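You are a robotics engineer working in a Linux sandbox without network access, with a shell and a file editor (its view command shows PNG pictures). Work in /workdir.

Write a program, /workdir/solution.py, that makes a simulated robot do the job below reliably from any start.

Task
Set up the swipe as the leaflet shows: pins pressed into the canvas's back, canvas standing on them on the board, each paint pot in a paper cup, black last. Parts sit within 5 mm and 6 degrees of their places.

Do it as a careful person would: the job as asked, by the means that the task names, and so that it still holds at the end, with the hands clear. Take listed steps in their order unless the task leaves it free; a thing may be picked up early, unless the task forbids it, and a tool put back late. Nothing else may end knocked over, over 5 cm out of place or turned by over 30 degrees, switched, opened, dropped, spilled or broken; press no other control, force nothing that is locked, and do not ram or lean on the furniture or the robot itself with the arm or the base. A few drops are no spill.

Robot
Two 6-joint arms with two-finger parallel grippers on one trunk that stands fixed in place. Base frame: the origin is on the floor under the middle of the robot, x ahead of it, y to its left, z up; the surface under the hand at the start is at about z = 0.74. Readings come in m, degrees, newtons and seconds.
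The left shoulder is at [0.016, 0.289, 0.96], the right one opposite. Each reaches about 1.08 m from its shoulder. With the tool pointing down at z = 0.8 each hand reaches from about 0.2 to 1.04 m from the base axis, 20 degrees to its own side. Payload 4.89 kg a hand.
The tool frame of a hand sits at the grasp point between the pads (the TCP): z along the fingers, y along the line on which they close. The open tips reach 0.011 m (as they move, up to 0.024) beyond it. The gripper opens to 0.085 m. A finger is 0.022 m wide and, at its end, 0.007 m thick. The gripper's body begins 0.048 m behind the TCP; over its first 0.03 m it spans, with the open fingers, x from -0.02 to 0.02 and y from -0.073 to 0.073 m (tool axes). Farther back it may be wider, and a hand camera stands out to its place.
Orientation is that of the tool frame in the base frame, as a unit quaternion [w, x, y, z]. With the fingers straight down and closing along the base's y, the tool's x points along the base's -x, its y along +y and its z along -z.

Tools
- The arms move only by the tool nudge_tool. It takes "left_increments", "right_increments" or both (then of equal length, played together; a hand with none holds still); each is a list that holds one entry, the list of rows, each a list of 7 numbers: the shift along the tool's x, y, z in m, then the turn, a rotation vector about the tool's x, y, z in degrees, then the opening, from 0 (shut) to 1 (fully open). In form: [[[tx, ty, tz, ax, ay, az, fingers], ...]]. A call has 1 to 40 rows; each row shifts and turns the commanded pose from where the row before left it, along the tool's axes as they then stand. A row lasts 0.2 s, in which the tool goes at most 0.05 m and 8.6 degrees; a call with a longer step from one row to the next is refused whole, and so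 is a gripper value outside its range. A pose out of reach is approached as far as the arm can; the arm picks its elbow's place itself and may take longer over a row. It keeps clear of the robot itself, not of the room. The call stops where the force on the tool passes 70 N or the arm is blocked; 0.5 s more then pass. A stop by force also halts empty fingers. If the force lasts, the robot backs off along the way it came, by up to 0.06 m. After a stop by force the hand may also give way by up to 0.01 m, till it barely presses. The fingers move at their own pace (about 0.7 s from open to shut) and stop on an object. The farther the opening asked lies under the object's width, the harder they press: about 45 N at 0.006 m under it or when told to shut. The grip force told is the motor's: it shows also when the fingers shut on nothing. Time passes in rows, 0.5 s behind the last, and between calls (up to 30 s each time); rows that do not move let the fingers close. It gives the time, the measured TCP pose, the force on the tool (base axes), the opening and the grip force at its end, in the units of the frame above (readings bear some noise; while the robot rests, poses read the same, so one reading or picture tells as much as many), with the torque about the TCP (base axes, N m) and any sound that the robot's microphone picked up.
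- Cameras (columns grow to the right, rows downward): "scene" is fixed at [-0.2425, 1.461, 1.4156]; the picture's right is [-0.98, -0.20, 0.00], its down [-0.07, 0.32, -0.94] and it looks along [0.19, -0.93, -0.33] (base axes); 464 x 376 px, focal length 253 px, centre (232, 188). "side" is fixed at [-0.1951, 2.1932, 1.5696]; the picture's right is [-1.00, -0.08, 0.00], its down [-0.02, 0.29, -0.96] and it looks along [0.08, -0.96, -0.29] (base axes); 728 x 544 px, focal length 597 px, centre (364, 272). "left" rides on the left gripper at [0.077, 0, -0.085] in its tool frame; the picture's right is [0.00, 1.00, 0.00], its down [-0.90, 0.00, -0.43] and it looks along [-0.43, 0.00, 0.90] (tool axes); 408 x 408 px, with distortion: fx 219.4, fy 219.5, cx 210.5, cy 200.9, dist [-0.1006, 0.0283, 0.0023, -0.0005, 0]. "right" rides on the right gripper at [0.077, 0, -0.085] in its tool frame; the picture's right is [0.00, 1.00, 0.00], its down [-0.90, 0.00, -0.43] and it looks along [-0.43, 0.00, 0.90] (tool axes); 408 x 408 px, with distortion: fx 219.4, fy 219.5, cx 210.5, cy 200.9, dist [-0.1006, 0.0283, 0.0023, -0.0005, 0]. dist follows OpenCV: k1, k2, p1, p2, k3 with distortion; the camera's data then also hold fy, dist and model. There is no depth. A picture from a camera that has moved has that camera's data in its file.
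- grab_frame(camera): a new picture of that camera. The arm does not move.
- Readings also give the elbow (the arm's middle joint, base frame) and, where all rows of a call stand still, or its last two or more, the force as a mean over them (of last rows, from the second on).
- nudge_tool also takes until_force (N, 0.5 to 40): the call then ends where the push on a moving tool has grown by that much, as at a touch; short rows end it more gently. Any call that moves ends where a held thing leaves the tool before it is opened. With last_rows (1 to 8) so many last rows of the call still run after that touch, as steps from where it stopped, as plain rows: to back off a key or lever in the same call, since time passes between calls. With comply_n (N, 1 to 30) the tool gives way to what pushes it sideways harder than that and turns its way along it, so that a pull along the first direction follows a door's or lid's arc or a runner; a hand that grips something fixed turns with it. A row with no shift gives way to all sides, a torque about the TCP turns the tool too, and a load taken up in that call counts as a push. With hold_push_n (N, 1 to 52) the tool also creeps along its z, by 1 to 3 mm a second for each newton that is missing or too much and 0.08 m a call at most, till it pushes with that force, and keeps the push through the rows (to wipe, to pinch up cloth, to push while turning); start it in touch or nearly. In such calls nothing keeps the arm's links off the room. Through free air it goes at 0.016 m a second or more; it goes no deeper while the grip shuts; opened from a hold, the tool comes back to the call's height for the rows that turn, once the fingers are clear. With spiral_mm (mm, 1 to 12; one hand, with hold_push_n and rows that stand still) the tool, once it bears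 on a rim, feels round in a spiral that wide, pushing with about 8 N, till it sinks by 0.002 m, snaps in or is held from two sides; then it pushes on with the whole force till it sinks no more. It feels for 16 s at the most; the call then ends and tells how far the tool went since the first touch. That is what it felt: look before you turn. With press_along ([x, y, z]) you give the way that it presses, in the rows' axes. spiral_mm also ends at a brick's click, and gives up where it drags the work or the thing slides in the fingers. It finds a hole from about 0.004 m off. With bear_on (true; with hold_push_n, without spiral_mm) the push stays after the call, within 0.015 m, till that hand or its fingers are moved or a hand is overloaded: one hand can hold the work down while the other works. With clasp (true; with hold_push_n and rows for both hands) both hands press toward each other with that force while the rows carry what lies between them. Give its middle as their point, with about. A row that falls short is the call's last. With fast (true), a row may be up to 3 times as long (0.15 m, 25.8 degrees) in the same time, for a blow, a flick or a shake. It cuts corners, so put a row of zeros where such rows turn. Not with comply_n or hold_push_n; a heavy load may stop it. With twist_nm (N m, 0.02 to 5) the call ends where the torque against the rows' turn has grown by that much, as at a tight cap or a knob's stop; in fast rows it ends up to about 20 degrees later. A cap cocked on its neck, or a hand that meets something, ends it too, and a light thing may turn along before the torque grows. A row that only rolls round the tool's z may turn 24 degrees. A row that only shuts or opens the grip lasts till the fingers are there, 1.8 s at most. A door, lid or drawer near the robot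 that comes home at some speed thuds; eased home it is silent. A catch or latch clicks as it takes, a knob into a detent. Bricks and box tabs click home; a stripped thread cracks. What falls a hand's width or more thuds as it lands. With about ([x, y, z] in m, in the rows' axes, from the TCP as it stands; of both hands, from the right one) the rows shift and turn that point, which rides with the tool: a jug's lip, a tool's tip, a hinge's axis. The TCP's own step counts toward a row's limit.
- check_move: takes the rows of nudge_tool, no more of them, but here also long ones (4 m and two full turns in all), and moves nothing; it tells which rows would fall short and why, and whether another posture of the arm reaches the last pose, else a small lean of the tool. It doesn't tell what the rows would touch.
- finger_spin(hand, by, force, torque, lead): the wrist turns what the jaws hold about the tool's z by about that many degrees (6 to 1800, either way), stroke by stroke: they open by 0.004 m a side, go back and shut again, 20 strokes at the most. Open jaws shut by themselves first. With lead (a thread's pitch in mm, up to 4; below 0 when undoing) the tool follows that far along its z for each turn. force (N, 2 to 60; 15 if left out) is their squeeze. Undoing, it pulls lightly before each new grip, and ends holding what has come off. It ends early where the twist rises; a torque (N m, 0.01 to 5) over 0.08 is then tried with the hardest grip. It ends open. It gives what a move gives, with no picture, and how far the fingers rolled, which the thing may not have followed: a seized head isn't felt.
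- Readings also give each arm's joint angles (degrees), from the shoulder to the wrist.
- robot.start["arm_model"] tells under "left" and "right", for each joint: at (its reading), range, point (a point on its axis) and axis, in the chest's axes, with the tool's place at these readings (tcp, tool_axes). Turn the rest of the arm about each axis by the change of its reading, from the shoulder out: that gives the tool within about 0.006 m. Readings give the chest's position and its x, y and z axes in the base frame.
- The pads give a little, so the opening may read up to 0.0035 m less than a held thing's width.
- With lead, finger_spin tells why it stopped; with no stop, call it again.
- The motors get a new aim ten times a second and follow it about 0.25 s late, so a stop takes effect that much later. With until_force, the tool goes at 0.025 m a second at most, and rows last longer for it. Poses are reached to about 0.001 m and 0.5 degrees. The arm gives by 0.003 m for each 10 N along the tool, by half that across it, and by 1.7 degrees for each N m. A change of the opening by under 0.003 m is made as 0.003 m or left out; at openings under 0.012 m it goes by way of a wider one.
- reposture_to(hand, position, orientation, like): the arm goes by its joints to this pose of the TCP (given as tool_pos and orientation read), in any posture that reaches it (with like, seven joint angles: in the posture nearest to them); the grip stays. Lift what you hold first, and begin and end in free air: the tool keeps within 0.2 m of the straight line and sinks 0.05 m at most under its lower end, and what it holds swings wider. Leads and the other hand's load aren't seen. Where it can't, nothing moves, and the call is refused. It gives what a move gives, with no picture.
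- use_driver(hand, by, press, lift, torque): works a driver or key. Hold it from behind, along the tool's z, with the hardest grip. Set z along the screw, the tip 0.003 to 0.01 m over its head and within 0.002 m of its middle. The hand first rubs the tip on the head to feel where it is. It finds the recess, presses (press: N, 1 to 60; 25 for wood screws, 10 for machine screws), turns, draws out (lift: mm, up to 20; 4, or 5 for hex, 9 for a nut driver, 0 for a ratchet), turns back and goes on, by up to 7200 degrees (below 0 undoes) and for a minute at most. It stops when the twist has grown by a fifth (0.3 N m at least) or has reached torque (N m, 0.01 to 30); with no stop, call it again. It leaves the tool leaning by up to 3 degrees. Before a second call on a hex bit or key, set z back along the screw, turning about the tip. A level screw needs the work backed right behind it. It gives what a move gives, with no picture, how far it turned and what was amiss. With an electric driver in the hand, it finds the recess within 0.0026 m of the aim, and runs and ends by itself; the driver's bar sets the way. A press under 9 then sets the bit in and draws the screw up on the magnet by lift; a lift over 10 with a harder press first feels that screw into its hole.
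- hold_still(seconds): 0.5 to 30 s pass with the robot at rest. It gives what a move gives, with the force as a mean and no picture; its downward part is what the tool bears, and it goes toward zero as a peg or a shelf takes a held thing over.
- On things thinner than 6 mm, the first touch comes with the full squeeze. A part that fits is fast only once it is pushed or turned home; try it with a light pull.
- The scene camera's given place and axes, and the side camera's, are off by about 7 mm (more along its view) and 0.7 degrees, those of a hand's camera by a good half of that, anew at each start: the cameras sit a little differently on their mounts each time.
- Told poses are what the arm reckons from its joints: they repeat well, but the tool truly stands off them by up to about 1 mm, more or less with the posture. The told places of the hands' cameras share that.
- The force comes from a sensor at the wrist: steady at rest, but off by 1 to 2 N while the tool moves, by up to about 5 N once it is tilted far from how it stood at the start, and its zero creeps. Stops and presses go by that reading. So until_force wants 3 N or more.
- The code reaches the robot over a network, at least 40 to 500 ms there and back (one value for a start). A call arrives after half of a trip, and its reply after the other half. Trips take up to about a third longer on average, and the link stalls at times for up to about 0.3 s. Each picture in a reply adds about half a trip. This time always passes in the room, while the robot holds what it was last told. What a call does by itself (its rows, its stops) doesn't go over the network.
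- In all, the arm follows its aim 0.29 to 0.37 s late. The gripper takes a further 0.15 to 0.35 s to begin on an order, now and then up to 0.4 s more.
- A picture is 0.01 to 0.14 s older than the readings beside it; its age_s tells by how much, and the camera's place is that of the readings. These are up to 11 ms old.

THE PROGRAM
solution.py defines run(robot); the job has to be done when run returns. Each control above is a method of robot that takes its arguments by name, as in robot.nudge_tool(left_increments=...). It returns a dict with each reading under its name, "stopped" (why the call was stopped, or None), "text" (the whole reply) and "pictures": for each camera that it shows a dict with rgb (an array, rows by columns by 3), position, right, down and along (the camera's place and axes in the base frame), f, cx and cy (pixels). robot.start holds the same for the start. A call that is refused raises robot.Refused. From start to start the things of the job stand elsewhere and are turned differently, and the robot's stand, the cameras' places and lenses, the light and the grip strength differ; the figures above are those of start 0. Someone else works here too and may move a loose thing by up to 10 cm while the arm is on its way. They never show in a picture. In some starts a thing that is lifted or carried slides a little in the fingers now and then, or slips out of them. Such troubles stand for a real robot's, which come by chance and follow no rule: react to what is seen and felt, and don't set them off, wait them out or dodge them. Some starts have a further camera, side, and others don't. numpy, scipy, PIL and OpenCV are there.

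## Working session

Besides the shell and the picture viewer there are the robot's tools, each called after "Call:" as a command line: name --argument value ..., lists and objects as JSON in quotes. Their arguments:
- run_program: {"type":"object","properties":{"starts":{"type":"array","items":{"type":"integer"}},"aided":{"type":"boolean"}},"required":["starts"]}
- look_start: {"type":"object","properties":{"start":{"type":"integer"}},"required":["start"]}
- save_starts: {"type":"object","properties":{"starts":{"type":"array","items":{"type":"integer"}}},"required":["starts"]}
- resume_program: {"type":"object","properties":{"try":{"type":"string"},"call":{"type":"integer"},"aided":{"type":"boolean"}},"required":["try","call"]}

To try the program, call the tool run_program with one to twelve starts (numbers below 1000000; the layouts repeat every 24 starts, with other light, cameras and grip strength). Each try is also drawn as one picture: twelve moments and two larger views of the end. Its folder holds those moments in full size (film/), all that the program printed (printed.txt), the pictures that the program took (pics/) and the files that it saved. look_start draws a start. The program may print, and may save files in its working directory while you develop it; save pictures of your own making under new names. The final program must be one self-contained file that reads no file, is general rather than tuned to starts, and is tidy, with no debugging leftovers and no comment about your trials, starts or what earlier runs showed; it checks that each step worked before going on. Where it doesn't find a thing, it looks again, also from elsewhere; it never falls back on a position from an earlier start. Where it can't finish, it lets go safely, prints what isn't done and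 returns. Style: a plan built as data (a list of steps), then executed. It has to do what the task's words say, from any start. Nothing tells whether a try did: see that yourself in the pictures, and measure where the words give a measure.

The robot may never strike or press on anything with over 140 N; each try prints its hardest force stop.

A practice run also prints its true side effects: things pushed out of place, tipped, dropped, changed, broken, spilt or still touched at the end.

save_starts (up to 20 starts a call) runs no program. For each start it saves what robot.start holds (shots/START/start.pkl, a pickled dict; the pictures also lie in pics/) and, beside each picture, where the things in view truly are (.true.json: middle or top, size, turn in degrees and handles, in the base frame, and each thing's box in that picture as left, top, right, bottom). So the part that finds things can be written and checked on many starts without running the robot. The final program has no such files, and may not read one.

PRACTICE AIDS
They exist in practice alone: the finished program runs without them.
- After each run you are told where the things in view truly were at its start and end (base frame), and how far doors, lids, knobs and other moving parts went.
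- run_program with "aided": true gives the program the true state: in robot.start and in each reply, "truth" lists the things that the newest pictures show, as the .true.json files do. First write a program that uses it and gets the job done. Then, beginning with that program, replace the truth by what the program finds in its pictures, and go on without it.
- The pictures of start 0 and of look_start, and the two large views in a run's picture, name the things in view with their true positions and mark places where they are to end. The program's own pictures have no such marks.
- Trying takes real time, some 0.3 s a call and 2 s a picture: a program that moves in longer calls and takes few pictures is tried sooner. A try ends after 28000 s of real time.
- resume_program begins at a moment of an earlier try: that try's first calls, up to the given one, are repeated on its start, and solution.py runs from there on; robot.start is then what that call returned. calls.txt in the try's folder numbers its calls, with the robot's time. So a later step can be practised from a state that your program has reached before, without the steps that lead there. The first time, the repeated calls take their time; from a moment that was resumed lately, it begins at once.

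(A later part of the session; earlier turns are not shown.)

```bash
cd /workdir; cat src/c_vision.py
```

```text
# ---------------------------------------------------------------- pictures

class View:
    """A hand camera's picture, placed by the tool's pose and the present estimate of the mount's error."""

    def __init__(self, picture, mount, gap, tool_at, tool_axes):
        self.mount, self.gap, self.tool_at, self.tool_axes = mount, gap, tool_at, tool_axes
        self.told_axes = Rotation.from_matrix(np.array([picture[k] for k in ("right", "down", "along")]).T).as_matrix()
        self.focal = np.array([picture["f"], picture.get("fy", picture["f"])], float)
        self.centre = np.array([picture["cx"], picture["cy"]], float) - 0.5
        self.lens = np.asarray(picture.get("dist", np.zeros(5)), float)
        self.rgb = np.asarray(picture["rgb"], np.float32)
        self.tone = np.log(self.rgb + 8)
        self.light = np.log(self.rgb.mean(2) + 8)
        self.pale = self.tone.min(2)
        self.warm = self.tone[..., 0] - self.tone[..., 2]
        self.red = np.ascontiguousarray(self.rgb[..., 0]) / 100

    def pose(self, mount=None):
        mount = self.mount if mount is None else mount
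        return self.tool_at + self.tool_axes @ CAMERA_AT + self.told_axes @ mount[:3], self.told_axes @ turn_by(mount[3:])

    @property
    def eye(self):
        return self.pose()[0]

    def pixels(self, points, mount=None):
        origin, axes = self.pose(mount)
        local = (np.asarray(points, float) - origin) @ axes
        depth = np.maximum(local[..., 2], 1e-4)
        x, y = np.clip(local[..., 0] / depth, -3, 3), np.clip(local[..., 1] / depth, -3, 3)
        k1, k2, p1, p2, k3 = self.lens
        r2 = x * x + y * y
        gain = 1 + r2 * (k1 + r2 * (k2 + r2 * k3))
        bent = np.stack([x * gain + 2 * p1 * x * y + p2 * (r2 + 2 * x * x),
                         y * gain + 2 * p2 * x * y + p1 * (r2 + 2 * y * y)], -1)
        return bent * self.focal + self.centre

    def on_plane(self, pixel, z):
        bent = (np.asarray(pixel, float).reshape(1, 1, 2) - self.centre) / self.focal
        flat = cv2.undistortPointsIter(bent, np.eye(3), self.lens, None, None, (3, 30, 1e-8)).ravel()
        origin, axes = self.pose()
        ray = axes @ at_height(flat, 1.0)
        return origin + ray * (z - origin[2]) / min(ray[2], -1e-3)

    def shows(self, points):
        """Whether points lie in the picture and clear of the hand's own fingers."""
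        pixels = self.pixels(points)
        x, y = np.moveaxis((pixels - self.centre) / self.focal, -1, 0)
        inside = ((pixels > 1) & (pixels < np.array(self.light.shape[::-1]) - 2)).all(-1)
        tips = self.tool_at + np.array([[0.011, -self.gap / 2, tip_reach(self.gap)],
                                        [0.011, self.gap / 2, tip_reach(self.gap)]]) @ self.tool_axes.T
        (left, top), (right, _) = (self.pixels(tips) - self.centre) / self.focal
        between = (x > left + 0.07 * (right - left) + 0.02) & (x < right - 0.07 * (right - left) - 0.02) & (y < 0.65)
        beside = np.maximum(np.maximum(left - x, x - right) - 0.12, 0)
        return inside & ((y < top - 0.025 + np.minimum(0.5 * beside, 0.15)) | between)

    def sample(self, image, points):
        pixels = self.pixels(points).astype(np.float32)
        grid = pixels.reshape(-1, pixels.shape[-2], 2)
        values = cv2.remap(getattr(self, image), grid[..., 0], grid[..., 1], cv2.INTER_LINEAR, borderMode=cv2.BORDER_REPLICATE)
        return values.reshape(pixels.shape[:-1] + getattr(self, image).shape[2:])

    def grain(self, point):
        """The size of a pixel at a point."""
        return float(np.linalg.norm(point - self.eye) / self.focal[0])


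class Plane:
    """A view redrawn as a map of a level plane."""

    def __init__(self, view, image, z, around, reach, step):
        axis = np.arange(-reach, reach, step)
        self.step = step
        self.grid = at_height(np.stack(np.meshgrid(around[0] + axis, around[1] + axis, indexing="ij"), -1), z)
        self.values = cv2.GaussianBlur(view.sample(image, self.grid), (0, 0), 0.6)
        self.shown = view.shows(self.grid).astype(np.float32)

    def shifted(self, layer, offset):
        shift = np.array([[1, 0, -offset[1] / self.step], [0, 1, -offset[0] / self.step]])
        return cv2.warpAffine(layer, shift, layer.shape[::-1])

    def match(self, probes, full, share):
        """How well each point fits a pattern of probes: an offset that is high in the image, then offsets that are lower."""
        total, squares, count = np.zeros((3,) + self.values.shape, np.float32)
        for high, *lower in probes:
            seen = self.shifted(self.shown, high) * self.shifted(self.shown, lower[-1]) > 0.99
            contrast = self.shifted(self.values, high) - sum(self.shifted(self.values, low) for low in lower) / len(lower)
            vote = seen * np.tanh(contrast / full)
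            total += vote
            squares += vote * vote
            count += seen
        mean = total / np.maximum(count, 1)
        spread = np.sqrt(np.maximum(squares / np.maximum(count, 1) - mean * mean, 0))
        return (mean - 0.5 * spread) * (count >= share * len(probes)) * (0.7 + 0.3 * count / len(probes))


# Round features: the image they show in, a radius that is light, radii that are darker, the contrast that counts fully.
MARKS = {
    "hole": ("light", (0.0085, 0.0), 0.25),
    "spot": ("light", (0.008, 0.018), 0.4),
    "well": ("light", (0.028, 0.018), 0.3),
    "rim": ("light", (0.0255, 0.021, 0.03), 0.08),
    "lid": ("pale", (0.025, 0.015), 0.4),
}


def find_marks(view, kind, z, around, reach, least, most=12):
    """Round features of a kind in the plane z, as rows of x, y, z and score, the best first."""
    image, radii, full = MARKS[kind]
    plane = Plane(view, image, z, around, reach + 0.035, 0.001 if reach < 0.15 else 0.0015)
    score = cv2.GaussianBlur(plane.match(spokes(20)[:, None] * np.array(radii)[:, None], full, 0.7), (0, 0), 1.0)
    window = np.ones((2 * int(min(radii[0], 0.02) / plane.step) + 1,) * 2, np.uint8)
    peaks = (score >= cv2.dilate(score, window)) & (score > least) & (apart(plane.grid, around) < reach)
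    found = np.column_stack([plane.grid[peaks], score[peaks]])
    return found[np.argsort(-found[:, 3])][:most]


def find_slab(view, image, half, z, around, reach, full):
    """The level rectangle that stands out best in an image, as its frame and its score."""
    plane = Plane(view, image, z, around, reach + half[0], 0.003)
    sides = np.vstack([lattice(np.linspace(-0.85, 0.85, 6), [-1, 1]), lattice([-1, 1], [-0.5, 0, 0.5])])
    outward = np.trunc(sides)
    probes = np.stack([sides * half - 0.007 * outward, sides * half + 0.018 * outward], 1)
    yaws = np.arange(-90.0, 90, 5)
    scores = np.array([cv2.GaussianBlur(plane.match(placed([0, 0, yaw], probes), full, 0.75), (0, 0), 2) for yaw in yaws])
    scores[:, apart(plane.grid, around) > reach] = -1
    turn, row, column = np.unravel_index(scores.argmax(), scores.shape)
    return np.array([*plane.grid[row, column, :2], yaws[turn]]), float(scores.max())


def fit_ring(view, image, centre, radius, shape, slack=0.004):
    """Fits a level circle to an edge (shape +1: lighter outside, -1: darker outside) or a light ridge (shape 0).

    Gives its centre, its radius and the share of it that was seen, or None."""
    centre, ways = np.array(centre[:3], float), spokes(48)
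    step, blur = 0.0002, max(0.0005, 0.6 * view.grain(centre))
    for span in (slack, max(0.002, 2 * blur)):
        radii = radius + np.arange(-span - 3 * blur, span + 3 * blur, step)
        points = centre + ways[:, None] * radii[:, None]
        profile = gaussian_filter1d(view.sample(image, points).astype(float), blur / step, axis=1, mode="nearest")
        slope = np.gradient(profile, axis=1)
        strength = shape * slope if shape else -np.gradient(slope, axis=1)
        strength[:, np.abs(radii - radius) > span] = -1
        best, top = radii[strength.argmax(1)], strength.max(1)
        usable = view.shows(centre + ways * radius) & (top > 0.15 * np.percentile(top, 75))
        if usable.sum() < 20:
            return None
        design, found = at_height(ways, 1.0)[usable], best[usable]
        triples = np.random.default_rng(0).integers(0, len(found), (60, 3))
        guesses = np.einsum("nij,nj->ni", np.linalg.pinv(design[triples]), found[triples])
        tolerance = max(0.0005, 0.6 * blur)
        errors = np.minimum(np.abs(guesses @ design.T - found), 1.5 * tolerance)
        fit = guesses[(errors ** 2).sum(1).argmin()]
        for _ in range(3):
            good = np.abs(design @ fit - found) < 1.5 * tolerance
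            if good.sum() < 16:
                return None
            fit = np.linalg.lstsq(design[good], found[good], rcond=None)[0]
        centre[:2] += fit[:2]
        radius = fit[2]
    return centre, radius, good.sum() / len(ways)


def fit_hole(view, centre):
    """The middle of one of the canvas's holes near a point, or None."""
    centre = np.array(centre[:3], float)
    axis = np.arange(-0.0105, 0.0106, 0.0003)
    offsets = at_height(np.stack(np.meshgrid(axis, axis), -1), 0.0)
    radius = np.linalg.norm(offsets, axis=-1)
    border, design = (radius > 0.0075) & (radius < 0.0105), at_height(offsets, 1.0)
    for _ in range(5):
        patch = view.sample("light", centre + offsets)
        dark = design @ np.linalg.lstsq(design[border], patch[border], rcond=None)[0] - patch
        depth = dark[radius < 0.005].max()
        weight = np.maximum(dark - 0.3 * depth, 0) * (radius < 0.0065)
        if depth < 0.12:
            return None
        centre += np.tensordot(weight, offsets, 2) / weight.sum()
    return centre if view.shows(centre + 0.007 * spokes(8)).all() and dark[border].std() < 0.25 * depth else None


def fit_spot(view, centre):
    ring = fit_ring(view, "light", centre, SPOT_RADIUS, -1)
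    return ring[0] if ring and ring[2] > 0.6 and abs(ring[1] - SPOT_RADIUS) < 0.002 else None


def fit_well(view, centre):
    ring = fit_ring(view, "light", centre, WELL_RADIUS, 1, 0.005)
    return ring[0] if ring and ring[2] > 0.5 and abs(ring[1] - WELL_RADIUS) < 0.003 else None


def match_frames(local, candidates, tolerance):
    """Frames that lay a pattern on found points (a list of them for each of its points), as (matches, frame), best first."""
    results = []
    for i, j in itertools.combinations(range(len(local)), 2):
        length = apart(local[i], local[j])
        for a, b in itertools.product(candidates[i], candidates[j]):
            if abs(apart(a, b) - length) < tolerance + 0.02 * length:
                pairs = {}
                for k, (point, found) in enumerate(zip(placed(fit_frame(local[[i, j]], [a, b]), local), candidates)):
                    if len(found) and apart(found, point).min() < 2 * tolerance + 0.01 * length:
                        pairs[k] = found[apart(found, point).argmin()]
                if len(pairs) > 1:
                    frame = fit_frame(local[list(pairs)], list(pairs.values()))
                    error = apart(placed(frame, local[list(pairs)]), list(pairs.values())).sum()
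                    results.append((len(pairs) - error / (4 * tolerance), pairs, frame))
    return [(pairs, frame) for _, pairs, frame in sorted(results, key=lambda result: -result[0])]


def round_edges(outline, at, axes, eye):
    """Points and outward normals on the silhouette of a turned body, whose outline runs from at along its z; axes may squash it."""
    eye = np.linalg.solve(axes, eye - at)
    s, r = outline.T
    ring, ways = spokes(24), np.diff(outline, axis=0, prepend=[[s[0], 0]], append=[[s[-1], 0]])
    axial, radial = unit(ways[:, ::-1] * [-1, 1]).T
    points, tangents = [], []
    for k in range(len(outline)):
        rim = ring * r[k] + UP * s[k]
        before, after = (np.sum((ring * radial[i] + UP * axial[i]) * (eye - rim), 1) for i in (k, k + 1))
        points += list(rim[before * after < 0])
        tangents += list(np.cross(UP, ring)[before * after < 0])
        cosine = (r[k] + axial[k + 1] / max(radial[k + 1], 1e-6) * (s[k] - eye[2])) / np.hypot(*eye[:2])
        if k + 1 < len(outline) and abs(cosine) < 1:
            count = int(np.linalg.norm(ways[k + 1]) / (0.25 * r[k]))
            for way in heading(bearing(eye) + np.degrees(np.arccos(cosine)) * np.array([-1, 1])):
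                run = way * ways[k + 1, 1] + UP * ways[k + 1, 0]
                points += [way * r[k] + UP * s[k] + run * (i + 0.5) / count for i in range(count)]
                tangents += [run] * count
    points = np.array(points)
    normals = unit(np.cross(tangents, points - eye))
    normals *= np.sign(np.sum(normals * (points - UP * np.clip(points[:, 2:], s[0] + 0.002, s[-1] - 0.002)), 1))[:, None]
    rays = points[:, None] + unit(points - eye)[:, None] * np.linspace(-s[-1], s[-1], 61)[:, None]
    hidden = np.hypot(rays[..., 0], rays[..., 1]) < np.interp(rays[..., 2], s, r, left=0, right=0) - 0.0008
    free = ~(hidden & (rays[..., 2] > s[0] + 0.0005) & (rays[..., 2] < s[-1] - 0.0005)).any(1)
    return points[free] @ axes.T + at, unit(normals[free] @ np.linalg.inv(axes))


def box_edges(half, at, axes, eye):
    """Points and outward normals on the silhouette of a box."""
    eye = (eye - at) @ axes
    points, normals = [], []
    for along, signs in itertools.product(range(3), CORNERS):
        across = [(along + 1) % 3, (along + 2) % 3]
        if np.prod(eye[across] * signs - half[across]) < 0:
            edge = np.zeros((int(half[along] / 0.006) + 1, 3))
            edge[:, across], edge[:, along] = half[across] * signs, np.linspace(-1, 1, len(edge)) * (half[along] - 0.007)
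            normal = unit(np.cross(np.eye(3)[along], edge[0] - eye))
            points += list(edge)
            normals += [normal * np.sign(normal @ edge[0])] * len(edge)
    return np.array(points) @ axes.T + at, np.array(normals) @ axes.T


def fit_outline(view, edges, at, axes, spread, slack, image="tone", shape=0):
    """Moves a body till its edges lie on edges of the picture (shape +1: higher outside, -1: lower outside, 0: any).

    The columns of spread are the likely errors of the given pose, as shifts and turns in radians.
    Gives the pose and the share of the edges in view that were found."""
    state, start, grain = np.zeros(spread.shape[1]), (at, axes), view.grain(at)
    share = 0.0
    for span in np.maximum(slack * np.array([1, 1, 0.6, 0.35, 0.2, 0.1, 0]), 1.8 * grain):
        points, normals = edges(at, axes, view.eye)
        shown = view.shows(points)
        if shown.sum() < 12:
            return at, axes, 0.0
        points, normals = points[shown], normals[shown]
        offsets = np.arange(-int(4 * span / grain) - 6, int(4 * span / grain) + 7) * grain / 4
        profile = view.sample(image, points[:, None] + normals[:, None] * offsets[:, None]).astype(float)
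        slope = 4 * gaussian_filter1d(profile, 2.0, axis=1, order=1, mode="nearest")
        strength = np.maximum(shape * slope, 0) if shape else np.linalg.norm(slope, axis=-1)
        peaks = (strength >= np.roll(strength, 1, 1)) & (strength > np.roll(strength, -1, 1)) & (np.abs(offsets) <= span)
        best = (peaks * np.minimum(strength, 0.1 + 0.3 * strength) * np.exp(-(offsets / span) ** 2)).argmax(1)
        before, top, after = (strength[np.arange(len(best)), (best + i) % len(offsets)] for i in (-1, 0, 1))
        found = offsets[best] + grain / 8 * np.clip((after - before) / (2 * top - before - after + 1e-9), -1, 1)
        sure = peaks[np.arange(len(best)), best] * np.clip(top / 0.02 - 0.5, 0, 1)
        design = np.hstack([normals, np.cross(points - at, normals)]) @ spread / grain
        step = np.zeros_like(state)
        for scale in np.geomspace(span / grain, max(0.5, 0.15 * span / grain), 5):
            weight = sure / (1 + ((found / grain - design @ step) / scale) ** 2) ** 2
            step = np.linalg.solve(design.T * weight @ design + np.eye(len(state)), design.T * weight @ found / grain - state)
        share = float(np.mean(sure * (np.abs(found / grain - design @ step) < 0.9)))
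        state += step
        motion = spread @ state
        at, axes = start[0] + motion[:3], turn_by(np.degrees(motion[3:])) @ start[1]
    return at, axes, share


def leeway(shifts, turns, axes=np.eye(3)):
    """Likely errors of a pose, in metres along and degrees about the given axes."""
    return np.kron(np.eye(2), axes) * np.concatenate([shifts, np.radians(turns)])
```

```bash
cd /workdir; cat src/d_things.py
```

```text
# ---------------------------------------------------------------- finding things in a picture

BOARD_MARKS = np.vstack([HOLES, WELLS])
BOARD_HEIGHTS = np.array([SPOT_FLOOR] * len(HOLES) + [WELL_EDGE] * len(WELLS))


def board_points(frame):
    return np.column_stack([placed(frame, BOARD_MARKS), BOARD_HEIGHTS])


def see_board(view, around, reach, filled=()):
    """The board's frame and its spots and wells in view, by their numbers, or None; filled gives the wells that hold cups."""
    spots = find_marks(view, "spot", SPOT_FLOOR, around, reach, 0.4, 8)
    wells = find_marks(view, "well", WELL_EDGE, around, reach, 0.4, 8)
    tops = np.array([[*thing.at, 0] for thing in filled]).reshape(-1, 4)
    for pairs, _ in match_frames(BOARD_MARKS, [spots] * len(HOLES) + [np.vstack([wells, tops])] * len(WELLS), 0.004)[:4]:
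        fits = {k: (fit_spot if k < len(HOLES) else fit_well)(view, point) if point[3] else point[:3] for k, point in pairs.items()}
        fits = {k: point for k, point in fits.items() if point is not None}
        if len(fits) >= 5:
            frame = fit_frame(BOARD_MARKS[list(fits)], list(fits.values()))
            if min(fits) < len(HOLES) or abs(wrap(frame[2] + 90)) < 90:
                return frame, fits
    return None


def tune_mount(sightings, frame):
    """The camera mount's error and the board's frame that explain several sightings of the board, and what is left, in pixels."""
    seen = [(view, list(marks), view.pixels(np.array(list(marks.values())))) for view, marks in sightings]
    likely = np.array([0.005] * 3 + [0.5] * 3)

    def errors(state):
        points = board_points(state[6:])
        misses = [(view.pixels(points[numbers], state[:6]) - pixels).ravel() for view, numbers, pixels in seen]
        return np.concatenate([*misses, 0.2 * state[:6] / likely])

    fit = least_squares(errors, np.concatenate([np.zeros(6), frame]), x_scale=[*likely, 0.005, 0.005, 0.5], loss="soft_l1", f_scale=0.3)
    return fit.x[:6], fit.x[6:], float(np.percentile(np.abs(fit.fun), 85))


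OUTLINES = {
    "pin": PIN_OUTLINE,
    "cup": np.array([[0, CUP_RADIUS], [0.002, CUP_RADIUS], [0.003, CUP_RADIUS - 0.0012], [CUP_HIGH, CUP_FOOT]]),
    "pot": np.array([[0, POT_RADIUS], [0.008, POT_RADIUS], [0.009, POT_RADIUS - 0.002], [POT_HIGH, POT_FOOT]]),
}
HUES = {"green": 170, "teal": 191, "violet": 245, "magenta": 307}


@dataclass(eq=False)
class Thing:
    """A pin, cup or pot: the middle of its top, and its axis from there to its needle or foot."""
    kind: str
    at: np.ndarray
    axis: np.ndarray
    colour: str = ""
    score: float = 1.0

    @property
    def upright(self):
        return self.axis[2] < -0.9

    @property
    def middle(self):
        return self.at + self.axis * OUTLINES[self.kind][-1, 0] / 2

    def rings(self):
        s, r = OUTLINES[self.kind].T[..., None, None]
        return self.at + (spokes(16) * r + UP * s) @ turn_onto(UP, self.axis).T

    def refit(self, view, spread, slack):
        """This thing moved onto the edges that a picture shows; its score is the share of them that was found."""
        image, shape = ("red", 1) if self.kind == "pin" else ("tone", 0)
        at, axes, share = fit_outline(view, lambda *pose: round_edges(OUTLINES[self.kind], *pose),
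                                      self.at, turn_onto(UP, self.axis), spread, slack, image, shape)
        return Thing(self.kind, at, axes[:, 2], self.colour, share)


def pin_blue(view):
    red, green, blue = np.moveaxis(view.tone, -1, 0)
    return ((blue - red > 0.65) & (blue - green > 0.35) & (green - red > 0.1)).astype(np.uint8)


def overlap(view, mask, thing):
    """How well a thing's silhouette and a mask agree around it, from 0 to 1."""
    rings = view.pixels(thing.rings())
    low, high = rings.min((0, 1)), rings.max((0, 1))
    zoom, corner = 48 / (high - low).max(), (low + high) / 2 - 0.75 * (high - low).max()
    drawn = np.zeros((72, 72), np.uint8)
    for pair in zip(rings, rings[1:]):
        hull = cv2.convexHull(np.round((np.vstack(pair) - corner) * zoom * 16).astype(np.int32))
        cv2.fillConvexPoly(drawn, hull, 1, shift=4)
    seen = cv2.warpAffine(mask.astype(np.float32), np.column_stack([np.eye(2), -corner]) * zoom, drawn.shape)
    return float(np.minimum(seen, drawn).sum() / np.maximum(seen, drawn).sum())


def see_pins(view, ground):
    """Each pin in a picture, read in two ways: as a loose one and as one seated in the canvas; ground gives the height under a point."""
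    count, labels, stats, centres = cv2.connectedComponentsWithStats(cv2.morphologyEx(pin_blue(view), cv2.MORPH_CLOSE, np.ones((3, 3))))
    readings = []
    for k in range(1, count):
        rough = view.on_plane(centres[k], TABLE + 0.012)
        if view.grain(rough) > 0.004 or not 2e-4 < stats[k, cv2.CC_STAT_AREA] * view.grain(rough) ** 2 < 2.5e-3:
            continue
        mask, floor = labels == k, ground(view.on_plane(centres[k], CANVAS_BACK + 0.012))
        stances = [(CANVAS_BACK + PIN_BODY / 2, -UP), (floor + PIN_BODY / 2, UP)]
        stances += [(z + PIN_LYING, axis) for z in {TABLE, floor} for axis in heading(np.arange(0, 360, 15), PIN_SLOPE)]
        seated, *guesses = [Thing("pin", view.on_plane(centres[k], z) - axis * PIN_BODY / 2, axis) for z, axis in stances]
        guesses = sorted(guesses, key=lambda pin: -overlap(view, mask, pin))
        opposite = next((pin for pin in guesses if pin.axis @ guesses[0].axis < -0.7), guesses[0])
        fits = [pin.refit(view, leeway([0.004, 0.004, 0], [0, 0, 15]), 0.004) for pin in (seated, *guesses[:2], opposite)]
        for pin in fits:
            pin.score = (0.4 * pin.score + 0.6 * overlap(view, mask, pin)) * (view.shows(pin.rings()).mean() > 0.8)
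        readings.append((max(fits[1:], key=lambda pin: pin.score), fits[0]))
    return readings


def fit_box(view, half, at, axes, spread, slack):
    return fit_outline(view, lambda *pose: box_edges(half, *pose), at, axes, spread, slack)


def fit_slab(view, half, frame, top, slack):
    """A level box's frame, moved onto the edges that a picture shows, and the share of them that was found."""
    spread = leeway([slack / 2, slack / 2, 0], [0, 0, 300 * slack])
    at, axes, share = fit_box(view, half, at_height(frame, top - half[2]), rot("z", frame[2]), spread, slack)
    return np.array([*at[:2], bearing(axes[:, 0])]), share


def see_hole(view, around, reach):
    """The middle of the canvas's hole near a point, or None."""
    marks = find_marks(view, "hole", CANVAS_BACK, around, reach, 0.25, 1)
    return fit_hole(view, marks[0]) if len(marks) else None


def see_canvas(view, pins, around, reach):
    """The frame of the canvas that lies on its face, from its holes and the pins that may be seated in it, or None."""
    holes = [fit_hole(view, mark) for mark in find_marks(view, "hole", CANVAS_BACK, around, reach, 0.35, 30)]
    corners = np.array([hole for hole in holes if hole is not None] + [pin.at for pin in pins]).reshape(-1, 3)
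    for pairs, frame in match_frames(HOLES, [corners] * len(HOLES), 0.002)[:30]:
        outlined, share = fit_slab(view, CANVAS_BOX, frame, CANVAS_BACK, 0.003)
        if apart(outlined, frame) < 0.003 and share + 0.15 * len(pairs) > 1.0:
            return frame if len(pairs) > 2 else outlined
    return None


def see_slab(view, image, half, top, around, reach):
    """The frame of a level box that stands out in an image, or None."""
    frame, score = find_slab(view, image, half[:2], top, around, reach, 0.25)
    frame, share = fit_slab(view, half, frame, top, 0.01)
    note("   slab", image, frame, round(score, 2), round(share, 2))
    return frame if score > 0.3 and share > 0.55 else None


def lid_colour(view, centre):
    """The name of the colour inside a lid's white ring, or None if it is no paint's."""
    disc = view.sample("rgb", centre + spokes(16) * np.array([0.005, 0.01, 0.015])[:, None, None]).reshape(-1, 3)
    ring = np.median(view.sample("rgb", centre + spokes(24) * 0.025), 0)
    shade = np.median(disc[np.argsort(disc.min(1))[:24]], 0) / np.maximum(ring, 1)
    hue, strength, value = cv2.cvtColor(shade.astype(np.float32).reshape(1, 1, 3), cv2.COLOR_RGB2HSV).ravel()
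    if value < 0.3:
        return "black" if ring[0] + 8 < 1.45 * (ring[2] + 8) else None
    name = min(HUES, key=lambda name: abs(wrap(hue - HUES[name])))
    return name if strength > 0.45 and abs(wrap(hue - HUES[name])) < 20 else None


def see_pots(view, z, around, reach):
    """The upright pots whose lids lie in the plane z."""
    pots = []
    for mark in find_marks(view, "lid", z, around, reach, 0.6, 16):
        ring = fit_ring(view, "pale", mark, LID_DISC - 0.001, 1)
        if ring and ring[2] > 0.6 and 0.7 < ring[1] / LID_DISC < 1.08:
            disc, near, far = view.sample("pale", ring[0] + spokes(24) * np.array([0.012, 0.0235, 0.0265])[:, None, None])
            colour = lid_colour(view, ring[0])
            if colour and np.median(far - disc) > 0.6 * np.median(near - disc) > 0.1:
                body = Thing("pot", ring[0], -UP).refit(view, leeway([0.001, 0.001, 0], [0, 0, 0]), 0.002)
                pots.append(Thing("pot", ring[0], -UP, colour, mark[3] * ring[2] * (0.5 + 0.5 * body.score)))
    return [pot for pot in pots if pot.score > 0.45]


def see_cups(view, z, around, reach):
    """The upright, empty cups whose rims lie in the plane z."""
    cups = []
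    for mark in find_marks(view, "rim", z, around, reach, 0.2, 20):
        ring = fit_ring(view, "light", mark, CUP_RIM, 0, 0.003)
        if ring and ring[2] > 0.6 and abs(ring[1] - CUP_RIM) < 0.0015:
            inside, rim = (np.median(view.sample("tone", ring[0] + spokes(16) * radius), 0) for radius in (0.012, ring[1]))
            body = Thing("cup", ring[0], -UP).refit(view, leeway([0.001, 0.001, 0], [0, 0, 0]), 0.002)
            if np.ptp(inside - rim) < 0.4 and np.mean(rim - inside) < 1.9:
                cups.append(Thing("cup", ring[0], -UP, score=ring[2] * body.score))
    return [cup for cup in cups if cup.score > 0.5]
```

```bash
cd /workdir; cat src/e_scene.py src/f_planner.py
```

```text
# ---------------------------------------------------------------- what is known of the table

def clearance(points, prisms):
    """Distances of points from the nearest prism; a prism is x, y, yaw, two half sizes, a rounding and its top."""
    x, y = points[..., 0, None] - prisms[:, 0], points[..., 1, None] - prisms[:, 1]
    cos, sin = heading(prisms[:, 2]).T[:2]
    along, across = np.abs(x * cos + y * sin) - prisms[:, 3], np.abs(y * cos - x * sin) - prisms[:, 4]
    beside = np.hypot(np.maximum(along, 0), np.maximum(across, 0)) + np.minimum(np.maximum(along, across), 0) - prisms[:, 5]
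    above = points[..., 2, None] - prisms[:, 6]
    return np.where(np.minimum(beside, above) > 0, np.hypot(beside, above), np.maximum(beside, above)).min(-1, initial=1.0)


def slab(frame, centre, half, top):
    return [*placed(frame, centre), frame[2], *half, 0.0, top]


class Scene:
    """The frames of the board, the block and the canvas (lying on its face, or standing on its pins), and the small things.

    A hole or a well is "empty", holds a "pin", a "cup" or a "pot" in a cup, or is "unknown" till it has been seen."""

    def __init__(self):
        self.board = self.block = self.lying = self.standing = None
        self.holes, self.wells = ["unknown"] * len(HOLES), ["unknown"] * len(WELLS)
        self.loose = []

    def home(self, kind, k):
        """A pin, cup or pot as it is to sit in its place number k."""
        frame, pattern = (self.lying, HOLES) if kind == "pin" else (self.board, WELLS)
        return Thing(kind, at_height(placed(frame, pattern[k]), SEATED[kind]), -UP)

    def prisms(self, skip=None):
        rows, things = [], [thing for thing in self.loose if thing is not skip]
        if self.board is not None:
            rows += [slab(self.board, [0, 0.045], [0.175, 0.1035], BOARD_TOP), slab(self.board, WELLS[2], [0.175, 0.035], RACK_TOP)]
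            things += [self.home("cup" if state == "cup" else "pot", k) for k, state in enumerate(self.wells) if state != "empty"]
        if self.block is not None:
            rows.append(slab(self.block, [0, 0], BLOCK_BOX[:2], BLOCK_TOP))
        if self.standing is not None:
            rows.append(slab(self.standing, [0, 0], CANVAS_HALF, CANVAS_FACE))
        if self.lying is not None:
            for way in np.vstack([np.eye(2), -np.eye(2)]):
                bar = np.where(way, CANVAS_BAR / 2, CANVAS_HALF)
                rows.append(slab(self.lying, way * (CANVAS_HALF - bar), bar, CANVAS_BACK))
            things += [self.home("pin", k) for k, state in enumerate(self.holes) if state != "empty"]
        for thing in things:
            length, radius = OUTLINES[thing.kind].max(0)
            top = max(thing.at[2], thing.at[2] + length * thing.axis[2]) + radius * np.hypot(*thing.axis[:2])
            rows.append([*thing.middle[:2], bearing(thing.axis), np.hypot(*thing.axis[:2]) * length / 2, 0, radius, top])
        return np.array(rows).reshape(-1, 7)

    def ground(self, point):
        """The height of the table, or of the flat thing on it, at a point."""
        return max([TABLE] + [prism[6] for prism in self.prisms() if not prism[5] and clearance(at_height(point, TABLE), prism[None]) < 0])

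    def stock(self, kind, colour=""):
        return [thing for thing in self.loose if (thing.kind, thing.colour) == (kind, colour)]

    def wanted(self, kind):
        """How many loose things of a kind (and colour) there can still be."""
        return {"pin": len(HOLES) - self.holes.count("pin"), "cup": self.wells.count("empty") + self.wells.count("unknown"), "pot": 1}[kind]

    def in_sight(self, view, thing):
        """Whether a picture ought to show a thing plainly."""
        ray = thing.at + unit(view.eye - thing.at) * np.linspace(0.01, 0.15, 15)[:, None]
        return view.grain(thing.at) < 0.0022 and view.shows(thing.rings()).all() and clearance(ray, self.prisms(thing)).min() > 0.01

    def merge(self, view, kind, found):
        """Takes in what a picture shows of one kind; when there are then more than there can be, the doubtful ones go."""
        for thing in [thing for thing in self.loose if thing.kind == kind]:
            if any(apart(thing.middle, new.middle) < 1.4 * OUTLINES[kind][0, 1] for new in found):
                self.loose.remove(thing)
            elif self.in_sight(view, thing):
                thing.score -= 0.5
        self.loose += found
        for colour in {thing.colour for thing in self.loose if thing.kind == kind}:
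            for thing in sorted(self.stock(kind, colour), key=lambda thing: -thing.score)[self.wanted(kind):]:
                if thing.score < 0.45:
                    self.loose.remove(thing)

    def note_canvas_and_pins(self, view, around, reach):
        """Takes in the loose pins, and the canvas if it is seen lying on its face; gives those pins and whether it is."""
        readings = see_pins(view, self.ground)
        frame = see_canvas(view, [seated for _, seated in readings if seated.score > 0.65], around, reach) if reach else None
        if frame is not None:
            last = 0 if self.lying is None else self.lying[2]
            self.lying, self.standing = np.array([*frame[:2], last + wrap(frame[2] - last, 180)]), None
        for k, hole in enumerate([] if self.lying is None else at_height(placed(self.lying, HOLES), CANVAS_BACK)):
            there = [reading for reading in readings if reading[1].score > 0.6 and apart(reading[1].at, hole) < 0.004]
            readings = [reading for reading in readings if reading not in there]
            if frame is not None and (there or see_hole(view, hole, 0.003) is not None):
                self.holes[k] = "pin" if there else "empty"
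        pins = [pin for pin, _ in readings if pin.score > 0.62 and np.linalg.norm(pin.at[:2]) < 1.25]
        self.merge(view, "pin", pins)
        return pins, frame is not None

    def note_block(self, view, around, reach):
        if self.block is not None:
            if not view.shows(at_height(placed(self.block, CORNERS * BLOCK_BOX[:2]), BLOCK_TOP)).all():
                return
            frame, share = fit_slab(view, BLOCK_BOX, self.block, BLOCK_TOP, 0.004)
            if share > 0.55:
                self.block = frame
                return
        frame = see_slab(view, "warm", BLOCK_BOX, BLOCK_TOP, around, reach)
        if frame is not None and (self.block is not None or self.ground(frame) == TABLE):
            self.block = frame

    def note_rack(self, view):
        """Takes in what the wells hold; gives the numbers of those that the picture shows plainly."""
        wells, states = placed(self.board, WELLS), {}
        for state, points in (("empty", find_marks(view, "well", WELL_EDGE, wells[2], 0.16, 0.55)),
                              ("cup", [cup.at for cup in see_cups(view, SEATED["cup"], wells[2], 0.16)]),
                              ("pot", [pot.at for pot in see_pots(view, SEATED["pot"], wells[2], 0.16)])):
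            states.update({int(apart(wells, point).argmin()): state for point in points if apart(wells, point).min() < 0.0045})
            note("   rack", state, [(int(apart(wells, point).argmin()), round(1000 * apart(wells, point).min(), 1)) for point in points])
        for k, state in states.items():
            self.wells[k] = state
        return list(states)

    def note_cups_and_pots(self, view, around, reach):
        """Takes in the cups and pots on the table, and gives them."""
        others = [at_height(well, z) for well in placed(self.board, WELLS) for z in (WELL_EDGE, SEATED["cup"], SEATED["pot"])]
        found = []
        for kind, see, high in (("pot", see_pots, POT_HIGH), ("cup", see_cups, CUP_HIGH)):
            taken = view.pixels(others + [pot.at for pot in found])
            things = [thing for thing in see(view, TABLE + high, around, reach)
                      if self.ground(thing.at) == TABLE and apart(taken, view.pixels(thing.at)).min() * view.grain(thing.at) > 0.01]
            self.merge(view, kind, things)
            found += things
        return found

    def confirm_board(self, view):
        """Whether a picture shows the board where it is thought to be; its frame is brought up to date."""
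        points, marks = board_points(self.board), {}
        for k, (point, state) in enumerate(zip(points, ["spot"] * len(HOLES) + self.wells)):
            if state in ("cup", "pot"):
                top = at_height(point, SEATED[state])
                ring = fit_ring(view, "pale", top, LID_DISC, 1) if state == "pot" else fit_ring(view, "light", top, CUP_RIM, 0, 0.003)
                if ring and ring[2] > 0.6 and apart(ring[0], top) < 0.0035:
                    marks[k] = point
            else:
                mark = (fit_spot if state == "spot" else fit_well)(view, point)
                if mark is not None and apart(mark, point) < 0.003:
                    marks[k] = mark
        if len(marks) > 1:
            self.board = fit_frame(BOARD_MARKS[[*marks] * 2 + [*range(len(points))]], [*marks.values()] * 2 + [*points])
        note("   board marks", list(marks), self.board)
        return len(marks) > 1

# ---------------------------------------------------------------- choosing grasps

@dataclass
class Style:
    """A way to hold a thing: where along its axis, how deep the tips go, the gaps (open, asked, expected) and the yaws off square."""
    station: float
    depth: float
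    opening: float
    closing: float
    width: float
    skews: tuple = (0,)
    cost: float = 0.0


STYLES = {
    "pin": [Style(0.003, 0.0088, 0.038, 0.012, 0.0195),
            Style(0.003, 0.0088, 0.027, 0.012, 0.0195, cost=1.0)],
    "cup": [Style(0.001, 0.014, 0.07, 0.048, 0.048), Style(0.001, 0.014, 0.062, 0.048, 0.048, cost=1.0)],
    "pot": [Style(0.004, 0.013, 0.074, 0.05, 0.057), Style(0.004, 0.013, 0.066, 0.05, 0.057, cost=1.0)],
}
# Ways to take a pin that is out of reach or hemmed in, good only for laying it down elsewhere.
PIN_RESCUES = [Style(0.015, 0.009, 0.05, 0.012, 0.024, (-40, -20, 20, 40), 2.0),
               Style(0.0155, -0.0045, 0.042, 0.024, 0.031, (65, 78, 90, 102, 115), 3.0)]
LEANS = np.arange(-55.0, 56, 5)
PRESSING_LEANS = (-55.0, -50.0)


@dataclass
class Grasp:
    hand: Hand
    style: Style
    at: np.ndarray
    axes: np.ndarray
    cost: float


def pose_costs(prisms, hand, places, axes, gap, rise):
    """How awkward tool poses are, by the room that the joints and the fingers have; endless where there is none."""
    room = np.minimum(ease(hand.side, places, axes), ease(hand.side, places + UP * rise, axes))
    costs, able = np.full(len(places), np.inf), room > 1
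    if able.any():
        points = places[able, None] + hand_points(gap) @ axes[able].transpose(0, 2, 1)
        near = prisms[apart(prisms, places[0]) < 0.3 + prisms[:, 3]]
        low = points[..., 2] < near[:, 6].max(initial=TABLE) + 0.03
        free = np.full(low.shape, 0.03)
        free[low] = np.minimum(clearance(points[low], near), 0.03)
        free = np.where(points[..., 2].min(1) > TABLE + 0.0008, free.min(1), 0)
        costs[able] = np.where(free > 0.001, 0.01 / np.maximum(free, 0.001) + 10 / room[able], np.inf)
    return costs


def grip_place(thing, style, axes):
    """Where the TCP belongs for tool axes, so that the pads meet the thing at the style's station and depth."""
    sine, cosine = -axes[..., 2, 0], -axes[..., 2, 2]
    x = 0.0063 * sine
    z = tip_reach(style.width) - (style.depth - (0.011 - np.abs(x)) * np.abs(sine)) / cosine
    return thing.at + thing.axis * style.station - axes[..., 0] * x[..., None] - axes[..., 2] * z[..., None]


def grasps(scene, hands, thing, styles, leans=LEANS):
    """For each hand, style and lean the best grasp of a thing, the least awkward first."""
    found, prisms = [], scene.prisms(thing)
    for hand, style, lean in itertools.product(hands, styles, leans):
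        if abs(thing.axis[2]) > 0.9:
            turns = [np.arange(0.0, 360, 10)]
        else:
            turns = [bearing(thing.axis) + half + np.array(style.skews) for half in (0, 180)]
        for yaws in turns:
            axes = facing(yaws, lean)
            places = grip_place(thing, style, axes)
            costs = pose_costs(prisms, hand, places, axes, style.opening, RISES[thing.kind]) + style.cost + (lean / 40) ** 2
            best = costs.argmin()
            if np.isfinite(costs[best]):
                found.append(Grasp(hand, style, places[best], axes[best], costs[best]))
    return sorted(found, key=lambda grasp: grasp.cost)


def placings(scene, grasp, thing, goal):
    """The tool poses, all round, that bring a thing held in this grasp to a goal, with their costs and the thing's axes there."""
    axis = goal.axis
    if not goal.upright:
        along = thing.axis if abs(thing.axis[2]) < 0.9 else thing.axis[2] * grasp.axes[:, 2]
        axis = heading(bearing(along) + 180 * (thing.axis[2] > 0.9), np.degrees(np.arcsin(goal.axis[2])))
    turns = rot("z", np.arange(0.0, 360, 10)) @ turn_onto(thing.axis, axis)
    places, axes = goal.middle + turns @ (grasp.at - thing.middle), turns @ grasp.axes
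    gap = max(grasp.style.width, 2 * OUTLINES[thing.kind][0, 1]) + 0.01
    return places, axes, pose_costs(scene.prisms(thing), grasp.hand, places, axes, gap, RISES[thing.kind]), turns @ thing.axis


def direct_grasp(scene, hands, thing, goal):
    """The best grasp that takes a thing to its goal in one go, or None; its cost includes that of the placing."""
    best = None
    for grasp in grasps(scene, hands, thing, STYLES[thing.kind], PRESSING_LEANS if thing.kind == "pin" else LEANS):
        if best and grasp.cost >= best.cost:
            break
        if thing.kind != "pin" or grasp.axes[:, 2] @ thing.axis > 0.6:
            grasp.cost += placings(scene, grasp, thing, goal)[2].min()
            if grasp.cost < (best.cost if best else np.inf):
                best = grasp
    return best


def free_spots(scene, thing, toward):
    """Free places on the table around the board, the handiest first."""
    spots = at_height(placed(scene.board, lattice(np.arange(-0.48, 0.49, 0.03), np.arange(-0.11, 0.2, 0.03))), TABLE)
    crowding = np.maximum(0.08 - clearance(spots, scene.prisms(thing)), 0)
    return spots[np.argsort(apart(spots, thing.at) + apart(spots, toward) + 10 * crowding)][:75:3]


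def resting(thing, spot, axis=None):
    """A thing as it rests on the table: a pin on its side, pointing along axis if one is given; a cup or pot upright."""
    length = OUTLINES[thing.kind][-1, 0]
    if thing.kind != "pin":
        return Thing(thing.kind, spot + UP * length, -UP, thing.colour)
    way = heading(0, PIN_SLOPE) if axis is None else axis
    return Thing("pin", spot + UP * PIN_LYING - way * length / 2, way, score=float(axis is not None))


def way_station(scene, hands, thing, goal):
    """Cost, grasp of a thing and a free place to leave it in, from which it goes to its goal in one go; or None."""
    options = grasps(scene, hands, thing, STYLES[thing.kind] + (PIN_RESCUES if thing.kind == "pin" else []))
    others = copy.copy(scene)
    others.loose = [other for other in scene.loose if other is not thing]
    plans = []
    for grasp, spot in itertools.product(options[:8], free_spots(scene, thing, goal.at)):
        _, _, costs, ways = placings(scene, grasp, thing, resting(thing, spot))
        able = np.flatnonzero(np.isfinite(costs))
        for k in able[::3] if thing.kind == "pin" else able[np.argsort(costs[able])[:1]]:
            left = resting(thing, spot, ways[k])
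            onward = direct_grasp(others, hands, left, goal)
            if onward:
                plans.append((grasp.cost + costs[k] + onward.cost, grasp, left))
        if len(plans) >= 3:
            break
    return min(plans, key=lambda plan: plan[0], default=None)
```

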